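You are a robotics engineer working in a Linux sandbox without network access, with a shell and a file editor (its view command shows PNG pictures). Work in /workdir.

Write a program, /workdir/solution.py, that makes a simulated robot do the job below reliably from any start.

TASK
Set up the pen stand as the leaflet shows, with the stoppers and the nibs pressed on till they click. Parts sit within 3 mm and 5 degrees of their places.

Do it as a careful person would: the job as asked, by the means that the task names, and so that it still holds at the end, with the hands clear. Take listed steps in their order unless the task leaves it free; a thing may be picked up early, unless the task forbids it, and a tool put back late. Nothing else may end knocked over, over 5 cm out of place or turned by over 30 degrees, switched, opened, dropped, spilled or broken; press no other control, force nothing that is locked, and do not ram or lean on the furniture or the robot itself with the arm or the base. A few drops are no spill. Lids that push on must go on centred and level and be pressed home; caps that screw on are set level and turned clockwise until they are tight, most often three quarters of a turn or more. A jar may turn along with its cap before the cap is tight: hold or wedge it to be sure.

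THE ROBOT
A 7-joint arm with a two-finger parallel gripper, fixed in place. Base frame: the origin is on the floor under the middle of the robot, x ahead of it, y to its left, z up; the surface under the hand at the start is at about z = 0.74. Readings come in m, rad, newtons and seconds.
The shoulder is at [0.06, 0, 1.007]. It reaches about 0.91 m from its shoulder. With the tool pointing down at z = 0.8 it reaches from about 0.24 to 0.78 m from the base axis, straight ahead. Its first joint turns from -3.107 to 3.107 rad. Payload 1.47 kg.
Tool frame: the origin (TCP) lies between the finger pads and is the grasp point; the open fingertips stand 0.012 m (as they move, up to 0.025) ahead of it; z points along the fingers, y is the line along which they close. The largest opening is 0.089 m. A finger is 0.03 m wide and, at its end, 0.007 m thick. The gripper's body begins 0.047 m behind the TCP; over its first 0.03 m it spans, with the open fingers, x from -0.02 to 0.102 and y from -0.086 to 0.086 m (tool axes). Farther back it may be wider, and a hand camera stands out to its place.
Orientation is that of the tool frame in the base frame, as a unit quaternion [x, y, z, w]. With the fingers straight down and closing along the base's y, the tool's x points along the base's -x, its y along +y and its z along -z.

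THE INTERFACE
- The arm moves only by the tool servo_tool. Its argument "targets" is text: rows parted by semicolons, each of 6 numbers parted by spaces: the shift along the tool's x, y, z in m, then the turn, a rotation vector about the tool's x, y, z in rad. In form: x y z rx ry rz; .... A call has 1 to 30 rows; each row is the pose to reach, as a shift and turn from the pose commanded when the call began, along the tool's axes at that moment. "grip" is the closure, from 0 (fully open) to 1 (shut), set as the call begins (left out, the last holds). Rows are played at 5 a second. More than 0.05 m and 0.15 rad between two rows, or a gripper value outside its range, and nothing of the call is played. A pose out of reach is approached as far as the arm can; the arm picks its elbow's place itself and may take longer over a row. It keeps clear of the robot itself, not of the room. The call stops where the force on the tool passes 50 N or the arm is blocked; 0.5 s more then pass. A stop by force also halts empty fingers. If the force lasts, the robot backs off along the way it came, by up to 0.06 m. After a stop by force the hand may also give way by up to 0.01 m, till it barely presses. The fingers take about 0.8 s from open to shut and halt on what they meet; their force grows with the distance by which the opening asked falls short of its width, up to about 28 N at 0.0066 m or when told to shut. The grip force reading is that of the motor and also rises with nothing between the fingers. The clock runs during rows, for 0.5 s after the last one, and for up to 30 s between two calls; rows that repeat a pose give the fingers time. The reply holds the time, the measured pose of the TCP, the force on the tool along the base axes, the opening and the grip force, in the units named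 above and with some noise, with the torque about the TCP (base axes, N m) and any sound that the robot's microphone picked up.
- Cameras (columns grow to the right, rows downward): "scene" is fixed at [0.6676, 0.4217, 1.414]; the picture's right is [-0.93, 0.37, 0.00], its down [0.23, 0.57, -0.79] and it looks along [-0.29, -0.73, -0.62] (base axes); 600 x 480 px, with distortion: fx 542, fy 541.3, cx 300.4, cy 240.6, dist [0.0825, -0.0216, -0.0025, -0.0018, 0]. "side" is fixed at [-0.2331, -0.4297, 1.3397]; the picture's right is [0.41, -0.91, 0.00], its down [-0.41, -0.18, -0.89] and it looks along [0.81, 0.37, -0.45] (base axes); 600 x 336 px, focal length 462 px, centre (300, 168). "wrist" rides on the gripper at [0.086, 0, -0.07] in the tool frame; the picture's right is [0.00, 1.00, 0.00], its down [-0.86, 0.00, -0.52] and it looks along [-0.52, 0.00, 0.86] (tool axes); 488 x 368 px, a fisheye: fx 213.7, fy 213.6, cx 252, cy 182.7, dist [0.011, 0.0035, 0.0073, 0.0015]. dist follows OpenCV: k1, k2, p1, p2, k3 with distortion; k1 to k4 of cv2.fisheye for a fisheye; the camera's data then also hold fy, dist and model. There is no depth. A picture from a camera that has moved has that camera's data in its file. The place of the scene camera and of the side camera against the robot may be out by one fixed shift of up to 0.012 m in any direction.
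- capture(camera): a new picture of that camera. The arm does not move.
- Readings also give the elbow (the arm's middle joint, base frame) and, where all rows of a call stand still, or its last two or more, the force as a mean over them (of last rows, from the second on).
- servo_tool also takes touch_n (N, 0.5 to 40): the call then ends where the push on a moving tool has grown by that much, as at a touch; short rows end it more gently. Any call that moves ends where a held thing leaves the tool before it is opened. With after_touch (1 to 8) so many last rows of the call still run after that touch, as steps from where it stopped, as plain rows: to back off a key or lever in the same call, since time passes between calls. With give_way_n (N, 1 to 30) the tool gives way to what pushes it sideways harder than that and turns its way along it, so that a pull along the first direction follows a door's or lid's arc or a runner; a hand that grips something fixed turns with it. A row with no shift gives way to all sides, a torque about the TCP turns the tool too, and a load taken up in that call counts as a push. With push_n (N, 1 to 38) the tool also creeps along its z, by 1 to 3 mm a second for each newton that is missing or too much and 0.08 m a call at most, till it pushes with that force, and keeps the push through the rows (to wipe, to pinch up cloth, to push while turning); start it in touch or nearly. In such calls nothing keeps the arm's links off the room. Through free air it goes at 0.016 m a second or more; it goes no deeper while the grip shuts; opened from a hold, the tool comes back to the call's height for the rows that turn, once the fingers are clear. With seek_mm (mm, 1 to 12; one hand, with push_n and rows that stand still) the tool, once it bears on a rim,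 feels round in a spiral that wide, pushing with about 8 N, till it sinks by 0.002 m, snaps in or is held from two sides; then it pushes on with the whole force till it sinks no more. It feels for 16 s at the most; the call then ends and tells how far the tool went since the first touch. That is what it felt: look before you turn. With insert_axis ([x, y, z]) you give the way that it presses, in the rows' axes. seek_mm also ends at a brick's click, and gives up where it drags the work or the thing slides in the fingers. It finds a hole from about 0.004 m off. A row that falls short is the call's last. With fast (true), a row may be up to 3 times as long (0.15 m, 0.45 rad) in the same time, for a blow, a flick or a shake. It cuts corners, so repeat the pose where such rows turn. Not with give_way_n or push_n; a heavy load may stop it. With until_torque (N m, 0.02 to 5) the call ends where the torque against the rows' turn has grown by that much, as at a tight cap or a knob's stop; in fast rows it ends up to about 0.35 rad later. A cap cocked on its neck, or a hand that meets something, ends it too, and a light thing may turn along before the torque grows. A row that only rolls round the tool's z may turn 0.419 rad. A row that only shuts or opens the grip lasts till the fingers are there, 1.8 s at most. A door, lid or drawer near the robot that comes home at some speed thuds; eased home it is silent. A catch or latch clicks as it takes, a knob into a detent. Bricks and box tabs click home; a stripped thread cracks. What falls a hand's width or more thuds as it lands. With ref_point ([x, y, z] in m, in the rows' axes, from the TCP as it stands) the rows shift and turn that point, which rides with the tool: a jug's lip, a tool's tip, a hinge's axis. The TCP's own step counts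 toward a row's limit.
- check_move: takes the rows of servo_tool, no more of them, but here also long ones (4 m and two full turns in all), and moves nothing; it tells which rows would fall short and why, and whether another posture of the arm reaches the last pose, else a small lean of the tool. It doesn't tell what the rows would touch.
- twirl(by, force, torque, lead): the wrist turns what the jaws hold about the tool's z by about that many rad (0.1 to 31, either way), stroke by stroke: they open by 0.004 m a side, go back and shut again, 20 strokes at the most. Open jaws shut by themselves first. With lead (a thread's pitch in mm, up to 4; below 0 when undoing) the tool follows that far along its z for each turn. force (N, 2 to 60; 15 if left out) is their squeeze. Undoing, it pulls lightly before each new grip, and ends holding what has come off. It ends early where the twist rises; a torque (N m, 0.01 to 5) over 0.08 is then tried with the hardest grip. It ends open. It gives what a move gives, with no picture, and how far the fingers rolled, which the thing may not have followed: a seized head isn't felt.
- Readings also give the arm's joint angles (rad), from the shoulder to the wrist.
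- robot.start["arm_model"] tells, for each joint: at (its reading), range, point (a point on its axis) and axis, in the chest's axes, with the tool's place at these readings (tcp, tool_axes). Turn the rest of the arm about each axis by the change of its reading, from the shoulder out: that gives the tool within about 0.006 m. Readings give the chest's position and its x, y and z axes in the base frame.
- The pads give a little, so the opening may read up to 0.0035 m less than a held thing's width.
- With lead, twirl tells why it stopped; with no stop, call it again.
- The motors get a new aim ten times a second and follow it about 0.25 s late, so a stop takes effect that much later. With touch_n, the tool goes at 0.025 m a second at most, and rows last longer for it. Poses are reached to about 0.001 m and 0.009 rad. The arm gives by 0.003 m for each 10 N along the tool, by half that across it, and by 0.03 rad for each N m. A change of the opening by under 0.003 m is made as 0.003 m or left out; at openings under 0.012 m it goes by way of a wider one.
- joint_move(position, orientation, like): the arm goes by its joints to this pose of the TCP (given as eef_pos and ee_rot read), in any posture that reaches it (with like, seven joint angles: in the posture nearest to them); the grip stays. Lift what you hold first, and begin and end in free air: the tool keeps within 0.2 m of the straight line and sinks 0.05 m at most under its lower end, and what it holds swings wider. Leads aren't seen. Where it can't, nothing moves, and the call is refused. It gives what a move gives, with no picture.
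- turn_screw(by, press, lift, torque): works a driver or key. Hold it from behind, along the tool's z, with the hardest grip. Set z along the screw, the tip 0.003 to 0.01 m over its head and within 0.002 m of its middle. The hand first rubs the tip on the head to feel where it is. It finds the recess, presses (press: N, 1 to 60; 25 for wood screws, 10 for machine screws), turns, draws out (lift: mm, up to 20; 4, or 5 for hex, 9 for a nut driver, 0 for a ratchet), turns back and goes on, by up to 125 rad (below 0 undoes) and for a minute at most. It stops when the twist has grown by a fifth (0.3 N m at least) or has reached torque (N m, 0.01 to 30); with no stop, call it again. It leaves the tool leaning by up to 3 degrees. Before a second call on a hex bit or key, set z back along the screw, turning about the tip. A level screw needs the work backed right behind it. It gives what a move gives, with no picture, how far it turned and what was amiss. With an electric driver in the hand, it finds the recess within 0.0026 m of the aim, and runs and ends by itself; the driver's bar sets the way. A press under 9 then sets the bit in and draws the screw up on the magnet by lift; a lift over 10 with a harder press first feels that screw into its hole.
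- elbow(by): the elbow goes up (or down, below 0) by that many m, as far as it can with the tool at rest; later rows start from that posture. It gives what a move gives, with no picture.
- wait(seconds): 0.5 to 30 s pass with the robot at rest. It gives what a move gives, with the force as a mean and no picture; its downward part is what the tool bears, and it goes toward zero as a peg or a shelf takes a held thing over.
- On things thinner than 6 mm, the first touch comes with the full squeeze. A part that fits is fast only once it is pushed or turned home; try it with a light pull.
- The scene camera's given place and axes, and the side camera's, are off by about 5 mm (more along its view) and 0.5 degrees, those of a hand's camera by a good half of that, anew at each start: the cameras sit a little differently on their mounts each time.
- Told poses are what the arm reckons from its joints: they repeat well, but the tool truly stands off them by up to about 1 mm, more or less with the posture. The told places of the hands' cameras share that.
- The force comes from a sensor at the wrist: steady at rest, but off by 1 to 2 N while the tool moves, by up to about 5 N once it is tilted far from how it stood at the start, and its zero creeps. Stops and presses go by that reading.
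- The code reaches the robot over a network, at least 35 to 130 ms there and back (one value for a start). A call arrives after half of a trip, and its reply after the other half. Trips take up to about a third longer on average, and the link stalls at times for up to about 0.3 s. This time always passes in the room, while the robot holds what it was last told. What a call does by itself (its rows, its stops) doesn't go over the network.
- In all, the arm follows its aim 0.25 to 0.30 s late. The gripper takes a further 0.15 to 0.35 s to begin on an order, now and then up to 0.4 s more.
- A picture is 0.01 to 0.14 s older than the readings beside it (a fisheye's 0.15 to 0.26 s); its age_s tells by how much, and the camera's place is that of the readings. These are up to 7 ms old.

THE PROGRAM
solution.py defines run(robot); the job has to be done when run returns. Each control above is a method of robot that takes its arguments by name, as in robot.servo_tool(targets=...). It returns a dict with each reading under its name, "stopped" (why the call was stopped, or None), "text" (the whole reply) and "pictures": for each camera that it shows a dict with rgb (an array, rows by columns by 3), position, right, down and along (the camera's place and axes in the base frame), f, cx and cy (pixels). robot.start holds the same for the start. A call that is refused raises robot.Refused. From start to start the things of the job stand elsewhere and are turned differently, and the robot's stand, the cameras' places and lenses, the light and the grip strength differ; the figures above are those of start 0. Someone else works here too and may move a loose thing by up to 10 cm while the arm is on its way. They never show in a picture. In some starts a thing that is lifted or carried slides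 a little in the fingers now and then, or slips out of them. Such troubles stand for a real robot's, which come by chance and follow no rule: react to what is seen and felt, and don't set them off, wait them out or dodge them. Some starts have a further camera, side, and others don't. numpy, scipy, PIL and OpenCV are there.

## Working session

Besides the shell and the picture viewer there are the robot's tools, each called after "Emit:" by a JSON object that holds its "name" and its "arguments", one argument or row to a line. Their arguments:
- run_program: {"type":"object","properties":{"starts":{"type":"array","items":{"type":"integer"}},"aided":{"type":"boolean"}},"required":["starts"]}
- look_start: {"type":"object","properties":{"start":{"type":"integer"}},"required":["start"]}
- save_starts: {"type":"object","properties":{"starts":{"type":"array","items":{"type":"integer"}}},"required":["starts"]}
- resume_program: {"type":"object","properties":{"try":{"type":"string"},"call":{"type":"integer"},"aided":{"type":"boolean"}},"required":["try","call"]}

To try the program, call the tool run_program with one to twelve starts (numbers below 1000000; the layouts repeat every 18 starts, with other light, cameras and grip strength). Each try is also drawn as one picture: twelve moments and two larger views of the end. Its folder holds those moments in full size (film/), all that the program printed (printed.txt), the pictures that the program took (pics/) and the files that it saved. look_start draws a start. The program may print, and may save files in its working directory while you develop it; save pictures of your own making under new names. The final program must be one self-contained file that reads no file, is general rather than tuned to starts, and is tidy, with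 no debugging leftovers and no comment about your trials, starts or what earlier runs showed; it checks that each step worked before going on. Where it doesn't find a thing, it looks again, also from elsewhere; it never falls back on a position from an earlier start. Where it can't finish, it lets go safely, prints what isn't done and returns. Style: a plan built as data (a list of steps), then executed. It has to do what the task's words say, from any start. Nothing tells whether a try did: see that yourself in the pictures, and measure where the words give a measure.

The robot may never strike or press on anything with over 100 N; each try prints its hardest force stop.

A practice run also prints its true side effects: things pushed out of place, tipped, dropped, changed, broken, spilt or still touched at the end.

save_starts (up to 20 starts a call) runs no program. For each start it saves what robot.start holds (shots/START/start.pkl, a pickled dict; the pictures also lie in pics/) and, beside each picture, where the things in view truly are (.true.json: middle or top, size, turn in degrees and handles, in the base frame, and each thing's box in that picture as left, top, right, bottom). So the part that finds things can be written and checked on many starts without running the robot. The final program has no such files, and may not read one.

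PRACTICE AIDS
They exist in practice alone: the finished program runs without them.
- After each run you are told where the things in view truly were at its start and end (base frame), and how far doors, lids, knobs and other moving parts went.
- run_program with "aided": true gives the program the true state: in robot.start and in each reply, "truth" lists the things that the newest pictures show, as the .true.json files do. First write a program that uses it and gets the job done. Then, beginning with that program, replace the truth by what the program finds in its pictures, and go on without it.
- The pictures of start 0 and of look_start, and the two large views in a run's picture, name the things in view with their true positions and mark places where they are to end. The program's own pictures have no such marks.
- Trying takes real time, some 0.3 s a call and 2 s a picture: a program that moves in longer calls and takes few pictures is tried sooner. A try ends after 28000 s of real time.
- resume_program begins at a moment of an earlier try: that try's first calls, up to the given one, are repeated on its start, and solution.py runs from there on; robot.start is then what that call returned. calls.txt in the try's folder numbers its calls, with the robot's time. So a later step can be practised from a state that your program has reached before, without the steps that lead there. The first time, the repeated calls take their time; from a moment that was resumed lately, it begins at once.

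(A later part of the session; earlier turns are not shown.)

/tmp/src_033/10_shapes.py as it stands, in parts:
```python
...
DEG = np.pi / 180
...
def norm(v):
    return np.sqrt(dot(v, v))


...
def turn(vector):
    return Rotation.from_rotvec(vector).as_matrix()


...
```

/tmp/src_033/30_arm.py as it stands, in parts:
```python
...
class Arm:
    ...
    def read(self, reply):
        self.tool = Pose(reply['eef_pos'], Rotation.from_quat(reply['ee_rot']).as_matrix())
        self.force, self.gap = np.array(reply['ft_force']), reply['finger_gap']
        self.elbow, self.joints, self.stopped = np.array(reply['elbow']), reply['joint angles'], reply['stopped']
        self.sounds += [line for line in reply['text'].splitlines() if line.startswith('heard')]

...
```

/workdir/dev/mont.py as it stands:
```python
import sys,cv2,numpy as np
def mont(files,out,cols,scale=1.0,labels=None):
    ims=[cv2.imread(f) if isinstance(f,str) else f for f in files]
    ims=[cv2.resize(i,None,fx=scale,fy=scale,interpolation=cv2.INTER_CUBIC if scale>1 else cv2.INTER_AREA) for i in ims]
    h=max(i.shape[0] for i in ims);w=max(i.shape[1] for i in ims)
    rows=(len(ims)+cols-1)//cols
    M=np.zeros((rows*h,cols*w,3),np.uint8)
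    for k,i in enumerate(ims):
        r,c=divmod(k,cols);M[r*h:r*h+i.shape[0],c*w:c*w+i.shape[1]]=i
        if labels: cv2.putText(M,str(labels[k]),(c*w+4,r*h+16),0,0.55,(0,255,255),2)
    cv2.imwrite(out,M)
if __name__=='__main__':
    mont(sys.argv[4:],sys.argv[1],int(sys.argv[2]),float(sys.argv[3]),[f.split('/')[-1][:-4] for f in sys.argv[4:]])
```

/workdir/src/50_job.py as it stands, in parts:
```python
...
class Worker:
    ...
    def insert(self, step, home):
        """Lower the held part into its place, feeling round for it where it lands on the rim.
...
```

```bash
cd /workdir; ls dev | tr '\n' ' '; head -30 dev/r4.py
```

```text
around.sh base.py build.sh cam.py col.pkl col.py col2.py col3.py col4.py colB.pkl cov.py dbg.py e1.py e2.py e3.py e4.py e5.py e6.py ed.py f1.py f2.py f3.py f4.py f5.py fin.py fitted.pkl g1.py g10.py g2.py g3.py g4.py g5.py g9.py h1.py h2.py h3.py ins.py k1.py k2.py k3.py k4.py k5.py k6.py k7.py k8.py k9.py lib.py logwrap.py m1.png m1.py m2.png mkscenes.py mont.py mv.py n1.py n2.py n3.py r1.py r2.py r3.py r4.py scenes shapefit.py show.sh sl.py t1.py t2.py tr.sh v7.py # planner on the real scenes after an injected drop
from r1 import *
def job(a):
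    run,kind,g=a; V=load_run(run); V.cam.balance([V[g[0]]]); views=[V[k] for k in g[:5]]; S=Scene(PLAN,views)
    W=Worker.__new__(Worker); W.scene=S; t0=time.time(); out=f'{run} #{g[0]} '; kind=kind.strip()
    T=[t.truth for v in views for t in truth_things(v.truth) if t.kind==kind and t.truth['tilt']>10]
    if T: out+='true %s t%d '%(T[0]['centre'],T[0]['tilt'])
    S.things=[t for t in S.things if not(t.kind==kind and t.standing and t not in S.placed.values())]
    step=next((s for s in PLAN if s.kind==kind and s.name not in S.placed and s.on in S.placed),None)
    if not step or not S.loose(kind): return out+'none',None
    first=Thing(kind,S.loose(kind)[0].pose); out+='%s t%.0f: '%(first.middle.round(3),first.pose.tilt/DEG)
    im=np.hstack([cv2.resize(overlay(v,[first],3,(first.middle,50),S.without(*S.loose(kind))),(280,280)) for v in nearest_views(views,first.middle)[:1]])
    for k in range(4):
        try: part,T,seat=W.choose(step)
        except Trouble as e: out+=' FAIL '; break
        out+='%d>%d(%d,%d;w%.0f;%.0f) '%(part.pose.tilt/DEG+.5,T.goal.tilt/DEG+.5,180-T.pick.tilt/DEG+.5,180-T.place.tilt/DEG+.5,T.hold.width*1e3,T.cost)
        part.pose=T.place@T.hold.pose
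        if seat: break
    return out+'%.0fs'%(time.time()-t0),im
if __name__=='__main__':
    from multiprocessing import Pool
    jobs=[j for r in sorted(glob.glob(f'runs/{sys.argv[1]}*/shots.pkl')) for kind in sys.argv[4:] for j in surveys(r.split('/')[1],kind)[:int(sys.argv[3])]]; ims=[]
    for l,im in Pool(2).imap(job,jobs):
        print(l,flush=True)
        if im is not None: ims.append(im)
    while len(ims)%5: ims.append(ims[0]*0)
    cv2.imwrite('/tmp/a.png',np.vstack([np.hstack(ims[k:k+5]) for k in range(0,len(ims),5)]))
```

```bash
cd /workdir && cat dev/f2.py | head -40; ls dev/scenes | head -3; cat > /tmp/q.py <<'E'
import sys; sys.path.insert(0,'dev')
from lib import *
import re
seen={}
for f in sorted(glob.glob('runs/03[24]*/trace.txt')+glob.glob('runs/028*/trace.txt')+glob.glob('runs/03[01]*/trace.txt')):
    L=int(f.split('start')[1].split('/')[0])%18
    if L in seen: continue
    T=open(f).read().splitlines(); i=next(k for k,l in enumerate(T) if l.startswith(' mount')); th=[]
    for l in T[i+1:i+13]:
        m=re.match(r' ([a-z ]+)@\((.*?)\) t(\S+) h(\S+)',l)
        if m: th.append((m[1],np.array(m[2].split(),float),float(m[3]),float(m[4])))
    seen[L]=th
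pickle.dump(seen,open('/tmp/layouts.pkl','wb'))
for L,th in sorted(seen.items()):
    b=th[0]; h=b[3] if b[3]<0 else b[3]-180; R=turn(h*DEG*Z); rel=lambda p:((p-b[1])@R)[:2].round().astype(int)
    s='L%-2d B%s %d |'%(L,b[1][:2].round().astype(int),h)
    for k,p,t,hh in th[1:]:
        if k in('base','leaflet','block'): s+=' %s%s/%d'%(k[:2],rel(p),(hh-h+180)%360-180)
        elif k in('inkwell','stopper'): s+=' %s%s%s'%(k[0],rel(p),'*r%d'%norm(p[:2]) if t>10 else '')
    print(re.sub(r'\[ +','[',re.sub(' +',' ',s)))
E
python3 /tmp/q.py
```

```text
from lib import *
import time
def scene_of(n):
    d=pickle.load(open('dev/scenes/%s.pkl'%n,'rb')); S=Scene.__new__(Scene)
    S.things=[Thing(k,Pose(p,R)) for k,p,R in d['things']]; S.table=d['table']; S.placed={'base':S.get('base')}; return S
if __name__=='__main__':
  for n in sys.argv[1:]:
    S=scene_of(n); out=n
    W=Worker.__new__(Worker); W.scene=S; t0=time.time(); out+=' | '
    for step in PLAN:
        if step.on not in S.placed: continue
        for k in range(4):
            try: part,T,seat=W.choose(step)
            except Trouble as e: out+=' FAIL '+str(e)+' '; break
            out+='%s%d>%d(%d,%d;%.0f) '%(step.kind[0],part.pose.tilt/DEG+.5,T.goal.tilt/DEG+.5,180-T.pick.tilt/DEG+.5,180-T.place.tilt/DEG+.5,T.cost) if T.cost>3.5 or not seat else '. '
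            S.things.remove(part)
            try: route(T.pick.shifted(LIFT*Z),T.place.shifted(LIFT*Z),T.hold.width,S.things,T.hold.pose(part.solids[0].skin(.005)))
            except Trouble as e: out+='NOROUTE '
            part.pose=T.place@T.hold.pose
            if seat: S.place(part,step); break
            S.things.append(part)
    print(out,'%.0fs'%(time.time()-t0),flush=True)
0.pkl
1.pkl
10.pkl
L0 B[528 -103] -132 | ba[-34 56]/-96 bl[145 5]/-180 le[34 294]/8 i[-143 125] i[18 -120] s[76 129] s[-62 -88]
L1 B[617 176] -90 | ba[24 43]/-180 bl[145 5]/-180 le[-53 255]/-2 i[-127 120] i[-103 42] s[23 -104] s[-160 -167]*r561
L2 B[601 314] -89 | ba[0 35]/0 bl[145 5]/-180 le[75 285]/2 i[-148 43] i[-124 173]*r888 s[33 -127] s[-21 -70]
L3 B[496 280] -80 | ba[52 29]/88 bl[144 4]/-180 le[138 282]/-13 i[5 -117] i[-129 9] s[-60 -61] s[74 -115]
L4 B[608 123] -90 | ba[23 34]/-179 bl[145 6]/-180 le[-11 292]/10 i[74 166]*r775 i[-132 -111] s[-12 -80] s[-156 -14]
L5 B[611 192] -83 | ba[-85 33]/20 bl[145 3]/-180 le[95 287]/-2 i[-136 -98] i[-13 -120] s[139 -123] s[45 -60]
L6 B[568 -71] -133 | ba[-1 76]/-11 bl[145 6]/-180 le[-66 269]/4 i[16 -160]*r441 i[-142 74] s[-11 -51] s[-160 144]*r783
L7 B[598 348] -82 | ba[0 35]/0 bl[145 5]/-180 le[-38 284]/-12 i[-115 168]*r891 i[62 156]*r820 s[23 -81] s[-153 31]
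L8 B[576 213] -91 | ba[0 35]/0 bl[145 5]/-180 le[11 280]/15 i[-134 110] i[-125 13] s[60 -100] s[-143 -162]*r549
L9 B[617 147] -88 | ba[36 33]/-91 bl[145 5]/-180 le[-117 248]/-2 i[-86 -169]*r499 i[-170 -14] s[-88 5] s[1 -116]
L10 B[512 205] -90 | ba[0 35]/0 bl[145 5]/-180 le[-6 278]/5 i[-164 -28] i[-154 163]*r764 s[-35 -88] s[-48 129]
L11 B[516 223] -89 | ba[27 60]/96 bl[145 4]/-180 le[-51 306]/-4 i[11 -165]*r409 i[-155 69] s[-96 -59] s[-153 -168]*r508
L12 B[604 219] -100 | ba[0 35]/0 bl[145 5]/-180 le[-54 298]/19 i[-146 117] i[-162 9] s[71 -82] s[-129 -171]*r592
L13 B[459 214] -83 | ba[0 35]/0 bl[145 6]/-179 le[-35 308]/-5 i[-153 -93] i[-159 2] s[-61 -54] s[1 -170]*r348
L14 B[563 158] -90 | ba[0 35]/0 bl[145 4]/-180 le[-70 308]/0 i[-99 161]*r768 i[1 -174]*r419 s[52 -69] s[-155 -67]
L15 B[561 223] -93 | ba[0 35]/0 bl[145 5]/-180 le[-27 283]/1 i[-129 122] i[30 -172]*r436 s[-17 -66] s[-111 -110]
L16 B[614 175] -86 | ba[0 35]/0 bl[145 5]/-180 le[-10 254]/-4 i[-144 20] i[-114 160]*r821 s[50 -102] s[205 -140]*r489
L17 B[614 241] -86 | ba[-27 77]/-94 bl[145 5]/-180 le[-85 295]/1 i[-142 75] i[-92 -162]*r549 s[70 79] s[-60 -52]
```

```bash
cd /workdir && ls && cat dev/build.sh && wc -l src/*.py && cat dev/f2.py
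```

```text
__pycache__
dev
pics
runs
shots
solution.py
src
start0
#!/bin/bash
cd /workdir; cat src/*.py > solution.py
if [ "$1" = dbg ]; then cat dev/logwrap.py >> solution.py; fi
python3 -m py_compile solution.py && wc -l solution.py
  360 src/10_shapes.py
  189 src/20_view.py
  424 src/25_find.py
  120 src/27_scene.py
  147 src/30_arm.py
  233 src/40_plan.py
  450 src/50_job.py
 1923 total
from lib import *
import time
def scene_of(n):
    d=pickle.load(open('dev/scenes/%s.pkl'%n,'rb')); S=Scene.__new__(Scene)
    S.things=[Thing(k,Pose(p,R)) for k,p,R in d['things']]; S.table=d['table']; S.placed={'base':S.get('base')}; return S
if __name__=='__main__':
  for n in sys.argv[1:]:
    S=scene_of(n); out=n
    W=Worker.__new__(Worker); W.scene=S; t0=time.time(); out+=' | '
    for step in PLAN:
        if step.on not in S.placed: continue
        for k in range(4):
            try: part,T,seat=W.choose(step)
            except Trouble as e: out+=' FAIL '+str(e)+' '; break
            out+='%s%d>%d(%d,%d;%.0f) '%(step.kind[0],part.pose.tilt/DEG+.5,T.goal.tilt/DEG+.5,180-T.pick.tilt/DEG+.5,180-T.place.tilt/DEG+.5,T.cost) if T.cost>3.5 or not seat else '. '
            S.things.remove(part)
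            try: route(T.pick.shifted(LIFT*Z),T.place.shifted(LIFT*Z),T.hold.width,S.things,T.hold.pose(part.solids[0].skin(.005)))
            except Trouble as e: out+='NOROUTE '
            part.pose=T.place@T.hold.pose
            if seat: S.place(part,step); break
            S.things.append(part)
    print(out,'%.0fs'%(time.time()-t0),flush=True)
```

```bash
cd /workdir && cat src/40_plan.py src/50_job.py
```

```text
# ------------------------------------------------------- choosing grasps and paths

# Where a part may be gripped: from and to which height, its width there, how far the fingertips may
# reach past the middle of that stretch, best first (all in mm), whether it is taken by its two ends,
# and the least share of the stretch that the pads must cover.
Grip = namedtuple('Grip', 'low high width depths ends cover', defaults=[False, 0.45])
KNOB = Grip(17.2, 26.4, 14.8, (8.5, 6, 3.5, 11.5))
SHAFT = (Grip(104.3, 120.6, 12.2, (10, 7, 4.5, 3, 2)), Grip(76, 92, 11.2, (4.5, 2.5)), Grip(46, 62, 10, (4, 2.5)),
         Grip(6, 22, 8.8, (3.5, 2)))
WAIST = (Grip(72, 96, 11.2, (7, 4.5, 3.8, 10), cover=0.85),)
GRIPS = {'inkwell': (Grip(17.4, 31, 41.6, (7, 4.5, 2, 10)), Grip(0, 33, 33, (8, 5.5, 3, 11), True)),
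         'stopper': (KNOB, Grip(7, 10.2, 29.2, (7, 4.5, 2, 10))),
         'black holder': SHAFT, 'red holder': SHAFT,
         'nib': (Grip(6, 18, 8, (4.5, 2.8, 2, 1.2, 7.5)), Grip(14, 24, 8, (2.8, 1.5)), Grip(0, 38, 38, (3.1,), True))}
# A part that lies goes straight to its place only in a grip in which it does not swing.
STEADY_GRIPS = {'black holder': WAIST, 'red holder': WAIST, 'nib': GRIPS['nib'][:2]}
PRESS_GRIPS = {'stopper': (KNOB,), 'nib': (Grip(21, 31, 7.6, (5.5, 3, 8.5)),)}
Hold = namedtuple('Hold', 'cost pose width')
Transfer = namedtuple('Transfer', 'cost hold pick place goal')
LIFT = 45 * MM
SPINS = turn(np.arange(0, 360, 5)[:, None] * DEG * Z)


@lru_cache(maxsize=None)
def hand_points(*gaps):
    """Points on the hand at these openings, in the tool frame, and the room that each of them is to keep."""
    groups = [(box.skin(8 * MM), 4 * MM) for box in PALM[:1] + FITTINGS] + [(PALM[1].skin(14 * MM), 6 * MM)]
    for gap in gaps:
        boxes = fingers(gap)
        groups += [(box.skin(5.5 * MM), 0) for box in boxes[:4]] + [(box.skin(9 * MM), 2 * MM) for box in boxes[4:]]
    return np.vstack([points for points, _ in groups]), np.concatenate([np.full(len(p), room) for p, room in groups])


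@lru_cache(maxsize=None)
def hand_corners(gap):
    """Fewer points on the hand, for a first check."""
    boxes = fingers(gap) + PALM + FITTINGS
    return np.vstack([box.skin(0.02) for box in boxes[:2]] + [box.skin(1) for box in boxes[2:]])


def distances(points, things, within):
    """How far the points are from the table and the things, as far as that is less than `within`."""
    least = points[..., 2] - TABLE_Z
    for thing in things:
        near = norm(points - thing.middle) < thing.radius + within
        if near.any():
            least[near] = np.minimum(least[near], thing.distance(points[near]) - 4 * MM * (thing.kind == 'leaflet'))
    return least


def clearance(tools, gaps, things, load=None):
    """For each tool pose, how near the hand, the arm and the points of a load come to the table or a thing."""
    points, room = hand_points(*(round(gap, 3) for gap in gaps))
    if load is not None:
        points, room = np.vstack([points, load]), np.r_[room, np.zeros(len(load))]
    p, R = np.array([tool.p for tool in tools]), np.array([tool.R for tool in tools])
    elbow, wrist, _, _ = posture(p, R[..., 2])
    links = np.stack([p - WRIST_BACK * R[..., 2], wrist, 0.7 * wrist + 0.3 * elbow, 0.4 * wrist + 0.6 * elbow], 1)
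    points = np.concatenate([points @ R.transpose(0, 2, 1) + p[:, None], links], 1)
    room = np.r_[room, [0.065] * 4]
    return np.minimum((distances(points, things, room + 0.02) - room).min(1), 0.02)


def opening_at(tool, width, things):
    """How crowded a grip at this pose is, as a cost, and how far the fingers can open round it."""
    for extra, play in ((0, 12 * MM), (2.5, 6 * MM)):
        gaps = width, width + play
        room = clearance([tool], gaps, things)[0]
        if room > 0.5 * MM:
            room = min(room, *clearance([tool.shifted(up * LIFT * Z) for up in (0.4, 1)], gaps, things))
        if room > 0.5 * MM:
            return extra + 3 * max(0, 1 - room / (6 * MM)) ** 2, width + play
    return np.inf, width + play


@lru_cache(maxsize=None)
def holds_of(kind, grips):
    """The ways to hold a part; a hold's pose is that of the part in the tool frame."""
    part, holds = Thing(kind, Pose()), []
    for rank, grip in enumerate(grips):
        width = grip.width * MM
        tip, stretch = tip_of(width), np.linspace(grip.low, grip.high, 9)[:, None] * MM * Z
        turns = [turn(pitch * DEG * Y) @ np.diag([1, -1, -1]) for pitch in range(-162, 163, 6)]
        for R in [turn(side * 90 * DEG * X) for side in (-1, 1)] if grip.ends else turns:
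            for aside, depth in grid((0, -5, 5, -10, 10, -13, 13), grip.depths):
                pose = Pose(np.array([aside * MM, 0, tip - depth * MM]) - stretch[4] @ R, R.T)
                x, _, z = pose(stretch).T
                covered = np.mean((np.abs(x) < 13.5 * MM) & (z < tip - 1 * MM))
                if covered > grip.cover and part.distance(pose.local(hand_points(width + 2 * MM)[0])).min() > 0.6 * MM:
                    cost = abs(aside) / 12 + abs(depth - grip.depths[0]) / 8 + 1.5 * max(3.5 - depth, 0)
                    holds.append(Hold(cost + 3 * (1 - covered) + 2 * rank, pose, width))
    return holds


def lean_cost(lean):
    return lean / (25 * DEG) + (lean / (36 * DEG)) ** 3


def ranked(holds, *poses):
    """The holds, best first, each with the least that it can cost with the part at these poses."""
    pitches = np.array([angle(hold.pose.axis, -Z) for hold in holds])
    least = np.array([hold.cost for hold in holds]) + sum(lean_cost(np.abs(pose.tilt - pitches)) for pose in poses)
    return [(least[k], holds[k]) for k in np.argsort(least)]


class Leg:
    """The tool poses that put a hold on a part at a pose, one for each spin about its axis, with their costs."""

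    def __init__(self, pose, hold, things):
        self.things, self.width, self.known = things, hold.width, {}
        back = hold.pose.inverse()
        self.p, self.R = pose(SPINS @ back.p), pose.R @ SPINS @ back.R
        self.lean, self.slant = angle(self.R[..., 2], -Z), np.abs(self.R[:, 2, 1])
        self.corners = hand_corners(hold.width + 6 * MM) @ self.R.transpose(0, 2, 1) + self.p[:, None]
        self.fit = np.flatnonzero((self.corners[..., 2].min(1) > TABLE_Z) & (self.slant < 0.6) & (self.lean < 93 * DEG))

    @cached_property
    def costs(self):
        costs = np.full(len(SPINS), np.inf)
        k = self.fit[distances(self.corners[self.fit], self.things, 0.01).min(1) > 0.5 * MM]
        if len(k):
            strains = strain(self.p[k] + np.outer((0, LIFT), Z)[:, None], self.R[k]).sum(0)
            costs[k] = strains + lean_cost(self.lean[k]) + 10 * self.slant[k]
        return costs

    def tool(self, k):
        return Pose(self.p[k], self.R[k])

    def crowding(self, k):
        if k not in self.known:
            self.known[k] = opening_at(self.tool(k), self.width, self.things)[0]
        return self.known[k]


def strain(p, R):
    """A cost that grows towards the limits of the arm, and is infinite beyond them."""
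    roll, slack = roll_of(p, R)
    cost = 0.03 * np.abs(roll) + np.clip((np.abs(roll) - 2.5) / 0.35, 0, 1) ** 2 + np.clip(1 - slack / 0.03, 0, 1) ** 2
    return np.where((slack > 0) & (np.abs(roll) < ROLL_LIMIT), cost, np.inf)


def cheapest(legs, extra=0.0, limit=np.inf):
    """The spin that suits all these legs best: its cost and its index."""
    costs, best, covered = sum(leg.costs for leg in legs) + extra, (limit, None), set()
    for k in np.argsort(costs):
        if costs[k] + 0.1 >= best[0]:
            break
        if k not in covered:
            cost = costs[k] + sum(leg.crowding(k) for leg in legs)
            best = (cost, k) if cost < best[0] else best
            covered.update(range(k - 2, k + 3) if np.isfinite(cost) else ())
    return best


def plan_transfer(part, grips, goals, things, keep_facing=False):
    """The best way to take a part to one of the goals (cost, pose), or None."""
    best, impatience = Transfer(np.inf, *[None] * 4), 0
    for least, hold in ranked(holds_of(part.kind, grips), part.pose, goals[0][1]) if goals else ():
        impatience += 0.04 * bool(best.hold)
        if least + goals[0][0] + impatience >= best.cost:
            break
        pick, first = Leg(part.pose, hold, things), Leg(goals[0][1], hold, things)
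        if not (len(pick.fit) and len(first.fit)) or len(goals) == 1 and np.isinf(first.costs).all():
            continue
        pick_cost, i = cheapest([pick], hold.cost, best.cost)
        for goal_cost, goal in goals if i is not None else ():
            place = first if goal is goals[0][1] else Leg(goal, hold, things)
            cost, j = cheapest([place], pick_cost + goal_cost + 5 * keep_facing, best.cost)
            if j is not None:
                best = Transfer(cost, hold, pick.tool(i), place.tool(j), goal)
            cost, j = cheapest([pick, place], hold.cost + goal_cost, best.cost) if keep_facing else (0, None)
            if j is not None:
                best = Transfer(cost, hold, pick.tool(j), place.tool(j), goal)
    return best if best.hold else None


def plan_press(part, things):
    """A hold and a tool pose for pressing a part that sits in its place. A nib is taken by its blade's edges."""
    best = Transfer(np.inf, *[None] * 4)
    for least, hold in ranked(holds_of(part.kind, PRESS_GRIPS[part.kind]), part.pose):
        if least >= best.cost:
            break
        leg = Leg(part.pose, hold, things)
        askew = 1 - np.abs(leg.R[..., 1] @ part.pose.R[:, 0])
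        cost, k = cheapest([leg], hold.cost + 12 * askew * (part.kind == 'nib'), best.cost)
        if k is not None:
            best = Transfer(cost, hold, leg.tool(k), leg.tool(k), part.pose)
    return best if best.hold else None


def free_places(scene, part, tilt, count=4):
    """Goals (cost, pose) for putting a part down at a tilt, with room round it and within easy reach."""
    things = scene.without(part)
    points = grid(np.arange(0.3, 0.7, 0.015), scene.get('board').pose.p[1] + np.arange(-0.3, 0.3, 0.015), [TABLE_Z])
    floors = floor_at(points[:, None] + np.vstack([0 * Z, ring_of(10)]) * (part.radius + 5 * MM), things)
    points[:, 2] = floors[:, 0]
    room = np.min([t.distance(points + 20 * MM * Z) for t in things if t.kind != 'board'], 0) - part.radius
    costs = (3 * np.clip(1 - room / 0.06, 0, 1) ** 2 + 8 * np.abs(norm(points[:, :2]) - 0.5)
             + 2 * norm(points - part.middle) + 0.5 * (points[:, 2] == TABLE_Z))
    costs[(np.ptp(floors, axis=1) > 1 * MM) | (points[:, 2] > TABLE_Z + 15 * MM) | (room < 8 * MM)
          | (within(scene.table, points) < part.radius + 0.04)] = np.inf
    goals = []
    for _ in range(count):
        k = costs.argmin()
        if np.isfinite(costs[k]):
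            for swing in (0, -0.8, 0.8, -1.6, 1.6) if tilt else (0,):
                pose = resting(part.kind, points[k], tilt * DEG, heading(points[k]) + swing, points[k, 2]).pose
                goals.append((costs[k] + 0.3 * abs(swing), pose))
        costs[norm(points - points[k]) < 0.05] = np.inf
    return goals


def route(a, b, gap, things, load=None):
    """Tool poses from a to b that the arm reaches and that keep clear of the things.

    The way is as low and as straight as that allows, and a load is carried at half the pace.
    """
    pace = 0.036 if load is None else 0.018
    need = min(0.012, *(clearance([a, b], [gap], things, load) - 1 * MM))
    slack = min(0, *slack_of([a, b])) - 4 * MM
    detours = grid((0, 0.012, 0.025, 0.05, 0.08, 0.12, 0.17, 0.23, -0.06, -0.12), (0, 0.07), (0, 1))
    for rise, inward, upright in sorted(detours, key=lambda detour: np.abs(detour) @ (1, 1.2, 0.03)):
        stops = [a]
        for end in (a, b):
            p = np.r_[end.p[:2] - inward * unit(end.p[:2]), max(end.p[2], max(a.p[2], b.p[2]) + rise)]
            stops.append(Pose(p, tool_axes(p, -Z if upright else end.axis, roll_of(end.p, end.R)[0])))
        legs = [(c, d) for c, d in zip(stops, stops[1:] + [b]) if norm(d.p - c.p) + norm(turn_of(c.R.T @ d.R)) > 1e-3]
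        fine = [b] + [pose for leg in legs for pose in sweep(*leg, step=0.012, swing=0.07)]
        if slack_of(fine).min() > slack and clearance(fine, [gap], things, load).min() >= need:
            return [pose for leg in legs for pose in (*sweep(*leg, step=pace), leg[1])] or [b]
    raise Trouble('there is no clear way for the hand')


# ------------------------------------------------------------------- the job

# How each part goes in: the depth from first touch to home and the miss that it forgives (mm),
# the push that counts as a touch, and the most that it is pressed with till it clicks (N).
Fitting = namedtuple('Fitting', 'depth catch touch press')
FITS = {'inkwell': Fitting(14, 1.6, 5, 0), 'stopper': Fitting(7, 1, 5, 33), 'black holder': Fitting(34, 2.2, 4, 0),
        'red holder': Fitting(34, 2.2, 4, 0), 'nib': Fitting(8.4, 1.1, 2, 22)}
AWKWARD = 14
LOOKOUTS = [(0.45, 0.1, 1.07), (0.45, -0.15, 1.07), (0.42, 0.33, 1.07), (0.58, 0.1, 1.07)]
ROUNDS = [[(0, -0.06, -2.4), (0, 0.06, -0.8), (0, -0.06, 0.8), (0, 0.06, 2.4)],
          [(-0.1, -0.17, 0), (0.08, -0.15, 1.6), (0.08, 0.15, -1.6), (-0.1, 0.17, 2.7)],
          [(-0.1, 0.22, 1.4), (0, -0.28, 1.4), (0, -0.1, 0), (0.1, 0.1, 0)]]
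MOST_TOUCHES = 26


def likeliest_offset(misses, catch):
    """How far off its reckoned place a hole most likely is, given the offsets at which it has been missed."""
    offsets = grid(*[np.linspace(-4.5, 4.5, 37) * catch] * 2, [0])
    odds = (1 + dot(offsets, offsets) / (1.7 * catch) ** 2) ** -2
    for miss in misses:
        odds *= 1 - 0.9 * np.exp(-(norm((offsets - miss)[:, :2]) / catch) ** 4)
    return offsets[gaussian_filter(odds.reshape(37, 37), 2).argmax()]


class Worker:
    """Carries out the steps of a plan."""

    def __init__(self, robot, plan):
        self.arm, self.plan = Arm(robot), plan
        self.scene, self.fresh = None, False
        self.part, self.hold, self.lay = None, None, False
        self.pressed, self.refuted = set(), []

    # Moving

    def obstacles(self):
        return self.scene.things if self.scene else []

    def load(self):
        return self.hold.pose(self.part.solids[0].skin(5 * MM)) if self.part else None

    def check_grip(self):
        if self.part and (self.arm.lost_load or abs(self.arm.gap - self.hold.width) > max(4 * MM, self.hold.width / 4)):
            kind, self.part, self.fresh = self.part.kind, None, False
            raise Trouble(f'the {kind} is no longer between the fingers')

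    def follow(self, poses, **options):
        """Move; a touch that was asked for ends the move and gives True, any other stop is trouble."""
        arrived = self.arm.follow(poses, **options)
        self.check_grip()
        if not arrived and not ('touch_n' in options and self.arm.touched):
            raise Trouble(f'the arm stopped: {self.arm.stopped}')
        return not arrived

    def move(self, pose, step=0.012, **options):
        return self.follow(slide(self.arm.tool, pose, step), **options)
< truncated lines 292-371 >
...t goes on."""
        base, carrier = self.scene.placed['base'], self.scene.placed[step.on]
        others, before = self.scene.things + [self.part], base.pose
        sure = refit(base, views, others, ([3 * MM, 3 * MM, 1e-5, 1e-4, 1e-4, 0.01], np.eye(3)), (), SHORT_REACHES)
        if sure < 0.45:
            base.pose = before
        if carrier is not base:
            carrier.pose = self.scene.seat(next(s for s in self.plan if s.name == step.on))
            sure = confirm(carrier, views, others, seated=True)
        if sure < SURE:
            raise Trouble(f'the {step.on} is not where it was')

    # Handling

    def take(self, part, transfer, lift=True):
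        """Grip a part. Gives False, with nothing done, if the close look shows that it needs another grip."""
        hold = transfer.hold
        self.arm.open_to(opening_at(transfer.pick, hold.width, self.scene.without(part))[1])
        self.travel(transfer.pick.shifted(LIFT * Z))
        view = self.arm.look()
        before, middle, seated = part.pose, part.middle, part in self.scene.placed.values()
        if confirm(part, [view], self.scene.things, seated) < SURE:
            part.pose = before
            self.refuted.append(part.middle)
            raise Trouble(f'the {part.kind} is not where it was')
        self.check_surroundings(view)
        if angle(before.axis, part.pose.axis) > 25 * DEG:
            return False
        swing = between(before.axis, part.pose.axis) * (not part.standing)
        picks = [Pose(part.middle, turn(share * swing)) @ transfer.pick.shifted(-middle) for share in (1, 0.6, 0.3, 0)]
        pick = picks[np.argmax(np.minimum(slack_of(picks), 0))]
        self.settle(pick.shifted(25 * MM * Z))
        if self.move(pick, step=0.005, touch_n=4) and self.arm.tool.p[2] > pick.p[2] + 2.5 * MM:
            raise Trouble(f'the fingers met something over the {part.kind}')
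        self.arm.open_to(0)
        pose = self.arm.tool.inverse() @ part.pose
        middle = pose(hold.pose.local((tip_of(hold.width) - 7 * MM) * Z)[2] * Z)
        squared = hold.pose.axis if abs(hold.pose.axis[1]) > 0.5 else pose.axis * (1, 0, 1)
        level = Pose(middle * (1, 0, 1), turn(between(pose.axis, squared))) @ Pose(-middle)
        self.part, self.hold, self.lay = part, hold._replace(pose=level @ pose), not part.standing
        self.arm.sounds.clear()
        self.check_grip()
        if lift:
            self.scene.things.remove(part)
            self.rise()
            self.inspect_hold()
        return True

    def aim(self, goal, near):
        """The tool pose, about as `near`, that puts the held part at the goal; the part's spin is left free."""
        axis = (near @ self.hold.pose).axis
        R = turn(between(axis, goal.axis)) @ near.R
        return Pose(goal.p - R @ self.hold.pose.p, R)

    def release(self):
        """Open, withdraw, and return the part that was held."""
        part, self.part = self.part, None
        part.pose = self.arm.tool @ self.hold.pose
        self.arm.open_to(opening_at(self.arm.tool, self.hold.width, self.scene.without(part))[1])
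        self.rise()
        return part

    def set_down(self, goal, near):
        """Put the held part down at a free place, and see that it stays there."""
        self.travel(self.aim(goal, near).shifted(LIFT * Z))
        self.check_surroundings(self.inspect_hold())
        place = self.aim(goal, near)
        self.move(place.shifted(22 * MM * Z))
        self.lower(place, 3)
        part = self.release()
        part.pose = Pose([*part.pose.p[:2], goal.p[2]], turn(between(part.pose.axis, goal.axis)) @ part.pose.R)
        sure = confirm(part, [self.arm.look()], self.scene.things)
        self.scene.things.append(part)
        if sure < SURE:
            raise Trouble(f'the {part.kind} did not stay as it was put down')

    def put_away(self):
        """Put the held part down on a free place, as nearly upright as the hold allows."""
        for tilt in resting_tilts(self.part.kind, 180):
            for _, goal in free_places(self.scene, self.part, tilt):
                leg = Leg(goal, self.hold, self.scene.things)
                _, k = cheapest([leg])
                if k is not None:
                    return self.set_down(goal, leg.tool(k))
        raise Trouble(f'there is no place to put the {self.part.kind} down')

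    def put_below(self):
        """Put the held part down on whatever is under it."""
        self.move(self.arm.tool.shifted((TABLE_Z - self.arm.tool.p[2]) * Z), step=0.005, touch_n=3)
        self.release()

    def lower(self, home, touch):
        """Go down towards a pose till something is touched; returns how far above it that is."""
        self.move(home.shifted(-6 * MM * Z), step=0.003, touch_n=touch)
        return self.arm.tool.p[2] - home.p[2]

    def line_up(self, step, near):
        """Bring the held part over its place, looking on the way down; returns the tool's pose for its home."""
        fitting = FITS[step.kind]
        self.travel(self.aim(self.scene.seat(step), near).shifted(max(LIFT, (fitting.depth + 22) * MM) * Z))
        view = self.inspect_hold()
        self.inspect_carrier(step, [view])
        self.check_surroundings(view)
        closer = self.aim(self.scene.seat(step), near).shifted((fitting.depth + 12) * MM * Z)
        self.move(closer, step=0.005, touch_n=fitting.touch)
        self.inspect_carrier(step, [view, self.inspect_hold()])
        return self.aim(self.scene.seat(step), near)

    def insert(self, step, home):
        """Lower the held part into its place, feeling round for it where it lands on the rim.

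        The part may hang lower in the fingers than is known, so the highest touch is taken as the rim.
        """
        fitting = FITS[step.kind]
        rim, hover, touches, offset = fitting.depth * MM, self.arm.tool.p[2] - home.p[2], [], 0 * Z
        for _ in range(MOST_TOUCHES):
            self.settle(home.shifted(offset + hover * Z))
            self.lower(home.shifted(offset), fitting.touch)
            touches.append(self.arm.tool(self.hold.pose.p) - home(self.hold.pose.p))
            if touches[-1][2] < rim - 3 * MM:
                break
            rim = max(rim, touches[-1][2])
            hover = rim + min(fitting.depth + 2, 10) * MM
            self.move(Pose([*self.arm.tool.p[:2], home.p[2] + hover], home.R))
            hits = [touch * (1, 1, 0) for touch in touches if touch[2] < rim - 3 * MM]
            offset = hits[len(touches) % len(hits)] if hits else likeliest_offset(touches, fitting.catch * MM)
        else:
            raise Trouble(f'the {step.kind} does not go into its place')
        for _ in range(2):
            if self.arm.tool.p[2] - home.p[2] > 3 * MM and not fitting.press:
                self.lower(Pose([*self.arm.tool.p[:2], home.p[2]], home.R), fitting.touch + 2)

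    def press(self, step):
        """Press the held part straight down, a little harder each time, till it clicks, and ease off.

        Says whether it clicked or bore the whole push.
        """
        start, idle = self.arm.tool, self.arm.force[2]

        def nudge(down):
            self.move(Pose([*start.p[:2], self.arm.tool.p[2] - down], start.R))
            return self.arm.force[2] - idle

        push = nudge(3 * MM)
        for _ in range(22):
            if self.arm.heard_click or push > FITS[step.kind].press or start.p[2] - self.arm.tool.p[2] > 7 * MM:
                break
            push = nudge(2 * MM)
        home = self.arm.heard_click or push > FITS[step.kind].press
        for _ in range(6):
            if push > 3:
                push = nudge(-min(0.4 * push, 5) * MM)
        return home

    # Steps

    def done(self, step):
        return step.name in self.scene.placed and (step.name in self.pressed or not FITS[step.kind].press)

    def choose(self, step):
        """A loose part for the step and what to do with it: into its place if it can go there, else nearer to upright.

        Whatever lies in the way at that place comes first, then what lies close to it.
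        """
        seat, awkward = self.scene.seat(step), []

        def precedence(part):
            far = norm(part.middle - seat.p)
            return far + round(part.pose.tilt) * (far > 0.05)

        parts = self.scene.blockers(step)[:1] or sorted(self.scene.loose(step.kind), key=precedence)
        for part in parts:
            things = self.scene.without(part)
            upright = part.pose.tilt < 35 * DEG
            grips = (GRIPS if upright else STEADY_GRIPS).get(part.kind)
            if grips and part.kind == step.kind:
                transfer = plan_transfer(part, grips, [(0, seat)], things, keep_facing=upright and part.kind == 'nib')
                if transfer:
                    return part, transfer, True
            for tilt in resting_tilts(part.kind, part.pose.tilt / DEG + 15):
                transfer = plan_transfer(part, GRIPS[part.kind], free_places(self.scene, part, tilt), things)
                if transfer and transfer.cost < AWKWARD:
                    return part, transfer, False
                awkward += [(part, transfer, False)] if transfer else []
        if awkward:
            return awkward[0]
        raise Trouble(f'no {step.kind} can be reached' if parts else f'no {step.kind} is in sight')

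    def seat_held(self, step, near):
        """Put the held part into its place, press it home if the hold suits that, and let go."""
        self.pressed.discard(step.name)
        self.insert(step, self.line_up(step, near))
        if FITS[step.kind].press and self.arm.tool.tilt > 140 * DEG:
            self.press(step)
        if self.arm.heard_click:
            self.pressed.add(step.name)
        elif FITS[step.kind].press:
            if norm(((self.arm.tool @ self.hold.pose).p - self.scene.seat(step).p)[:2]) > 4.5 * MM:
                raise Trouble(f'the {step.kind} has come down beside its place')
        self.check_seated(step, self.release())

    def check_seated(self, step, part):
        """The step counts as placed only when a new picture shows the part in its place."""
        seat = self.scene.seat(step)
        part.pose = Pose(seat.p, turn(between(part.pose.axis, seat.axis)) @ part.pose.R)
        self.scene.placed.pop(step.name, None)
        self.scene.things = self.scene.without(part)
        sure = confirm(part, [self.arm.look()], self.scene.things, seated=True)
        if sure < SURE or not self.scene.is_home(part, step):
            raise Trouble(f'the {step.name} is not seen in its place')
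        self.scene.place(part, step)

    def advance(self, step):
        """Do the next thing that the step needs."""
        if self.part:
            leg = Leg(self.scene.seat(step), self.hold, self.scene.things)
            facing = np.where(np.arange(len(SPINS)) == 0, 0, 5 * (step.kind == 'nib'))
            _, k = cheapest([leg], facing)
            if k is None or self.part.kind != step.kind or step.name in self.scene.placed or self.scene.blockers(step):
                return self.put_away()
            return self.seat_held(step, leg.tool(k))
        if step.name in self.scene.placed:
            part = self.scene.placed[step.name]
            transfer = plan_press(part, self.scene.without(part))
            if not transfer:
                raise Trouble(f'the {step.name} cannot be reached')
            self.take(part, transfer, lift=False)
            if self.press(step):
                self.pressed.add(step.name)
            return self.check_seated(step, self.release())
        part, transfer, to_seat = self.choose(step)
        if self.take(part, transfer) and not to_seat:
            self.set_down(transfer.goal, transfer.place)

    @contextmanager
    def reporting(self, doing):
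        """Print any trouble, and go on."""
        try:
            yield
        except (Trouble, self.arm.robot.Refused) as trouble:
            print(f'While {doing}: {trouble}')

    def recover(self):
        """After trouble: open an empty hand a little and lift the hand clear."""
        self.fresh = False
        with self.reporting('backing off'):
            if not self.part and self.arm.gap < 20 * MM:
                self.arm.open_to(20 * MM)
            self.rise()

    def work(self):
        """Go through the plan in its order, and look it over at the end; returns the steps that are not done."""
        tries, troubles, looked_over = Counter(), Counter(), False
        while troubles[None] < MOST_TROUBLES:
            step = None
            try:
                if not self.fresh:
                    self.survey(troubles.total())
                    looked_over = True
                step = next((s for s in self.plan if s.on in self.scene.placed and not self.done(s)
                             and tries[s] < MOST_TRIES and troubles[s] < MOST_TROUBLES), None)
                if step:
                    tries[step] += 1
                    looked_over = False
                    self.advance(step)
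                elif self.part:
                    self.put_away()
                elif looked_over:
                    break
                else:
                    self.fresh = False
            except (Trouble, self.arm.robot.Refused) as trouble:
                print(f'Looking again: {trouble}')
                troubles[step] += 1
                self.recover()
        return [step for step in self.plan if not (self.scene and self.done(step))]

    def finish(self):
        """Leave nothing in the hand and the hand clear of the work."""
        for let_go in (self.put_away, self.put_below):
            if self.part:
                with self.reporting('letting go'):
                    let_go()
        with self.reporting('withdrawing'):
            self.rise()
            self.look_from(LOOKOUTS[0], -2.7)


def resting_tilts(kind, most):
    """The tilts, up to `most`, at which a part can be put down."""
    return [tilt for tilt in REST_TILTS[kind] if tilt < min(most, 150)]


# A step puts a part of a kind on the base or on an earlier step's part, at a place (mm) in that one's frame.
Step = namedtuple('Step', 'name kind on at')
MOST_TRIES, MOST_TROUBLES = 14, 5
PLAN = [
    Step('left inkwell', 'inkwell', 'base', (*WELLS[0], WELL_FLOOR)),
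    Step('right inkwell', 'inkwell', 'base', (*WELLS[1], WELL_FLOOR)),
    Step('left stopper', 'stopper', 'left inkwell', (0, 0, 26)),
    Step('right stopper', 'stopper', 'right inkwell', (0, 0, 26)),
    Step('black holder', 'black holder', 'base', (*SOCKETS[0], SLATE_TOP)),
    Step('red holder', 'red holder', 'base', (*SOCKETS[1], SLATE_TOP)),
    Step('left nib', 'nib', 'black holder', (0, 0, 120.6)),
    Step('right nib', 'nib', 'red holder', (0, 0, 120.6)),
]


def run(robot):
    worker = Worker(robot, PLAN)
    undone = worker.work()
    worker.finish()
    print('Not done: ' + ', '.join(step.name for step in undone) if undone else 'The pen stand is set up.')
```

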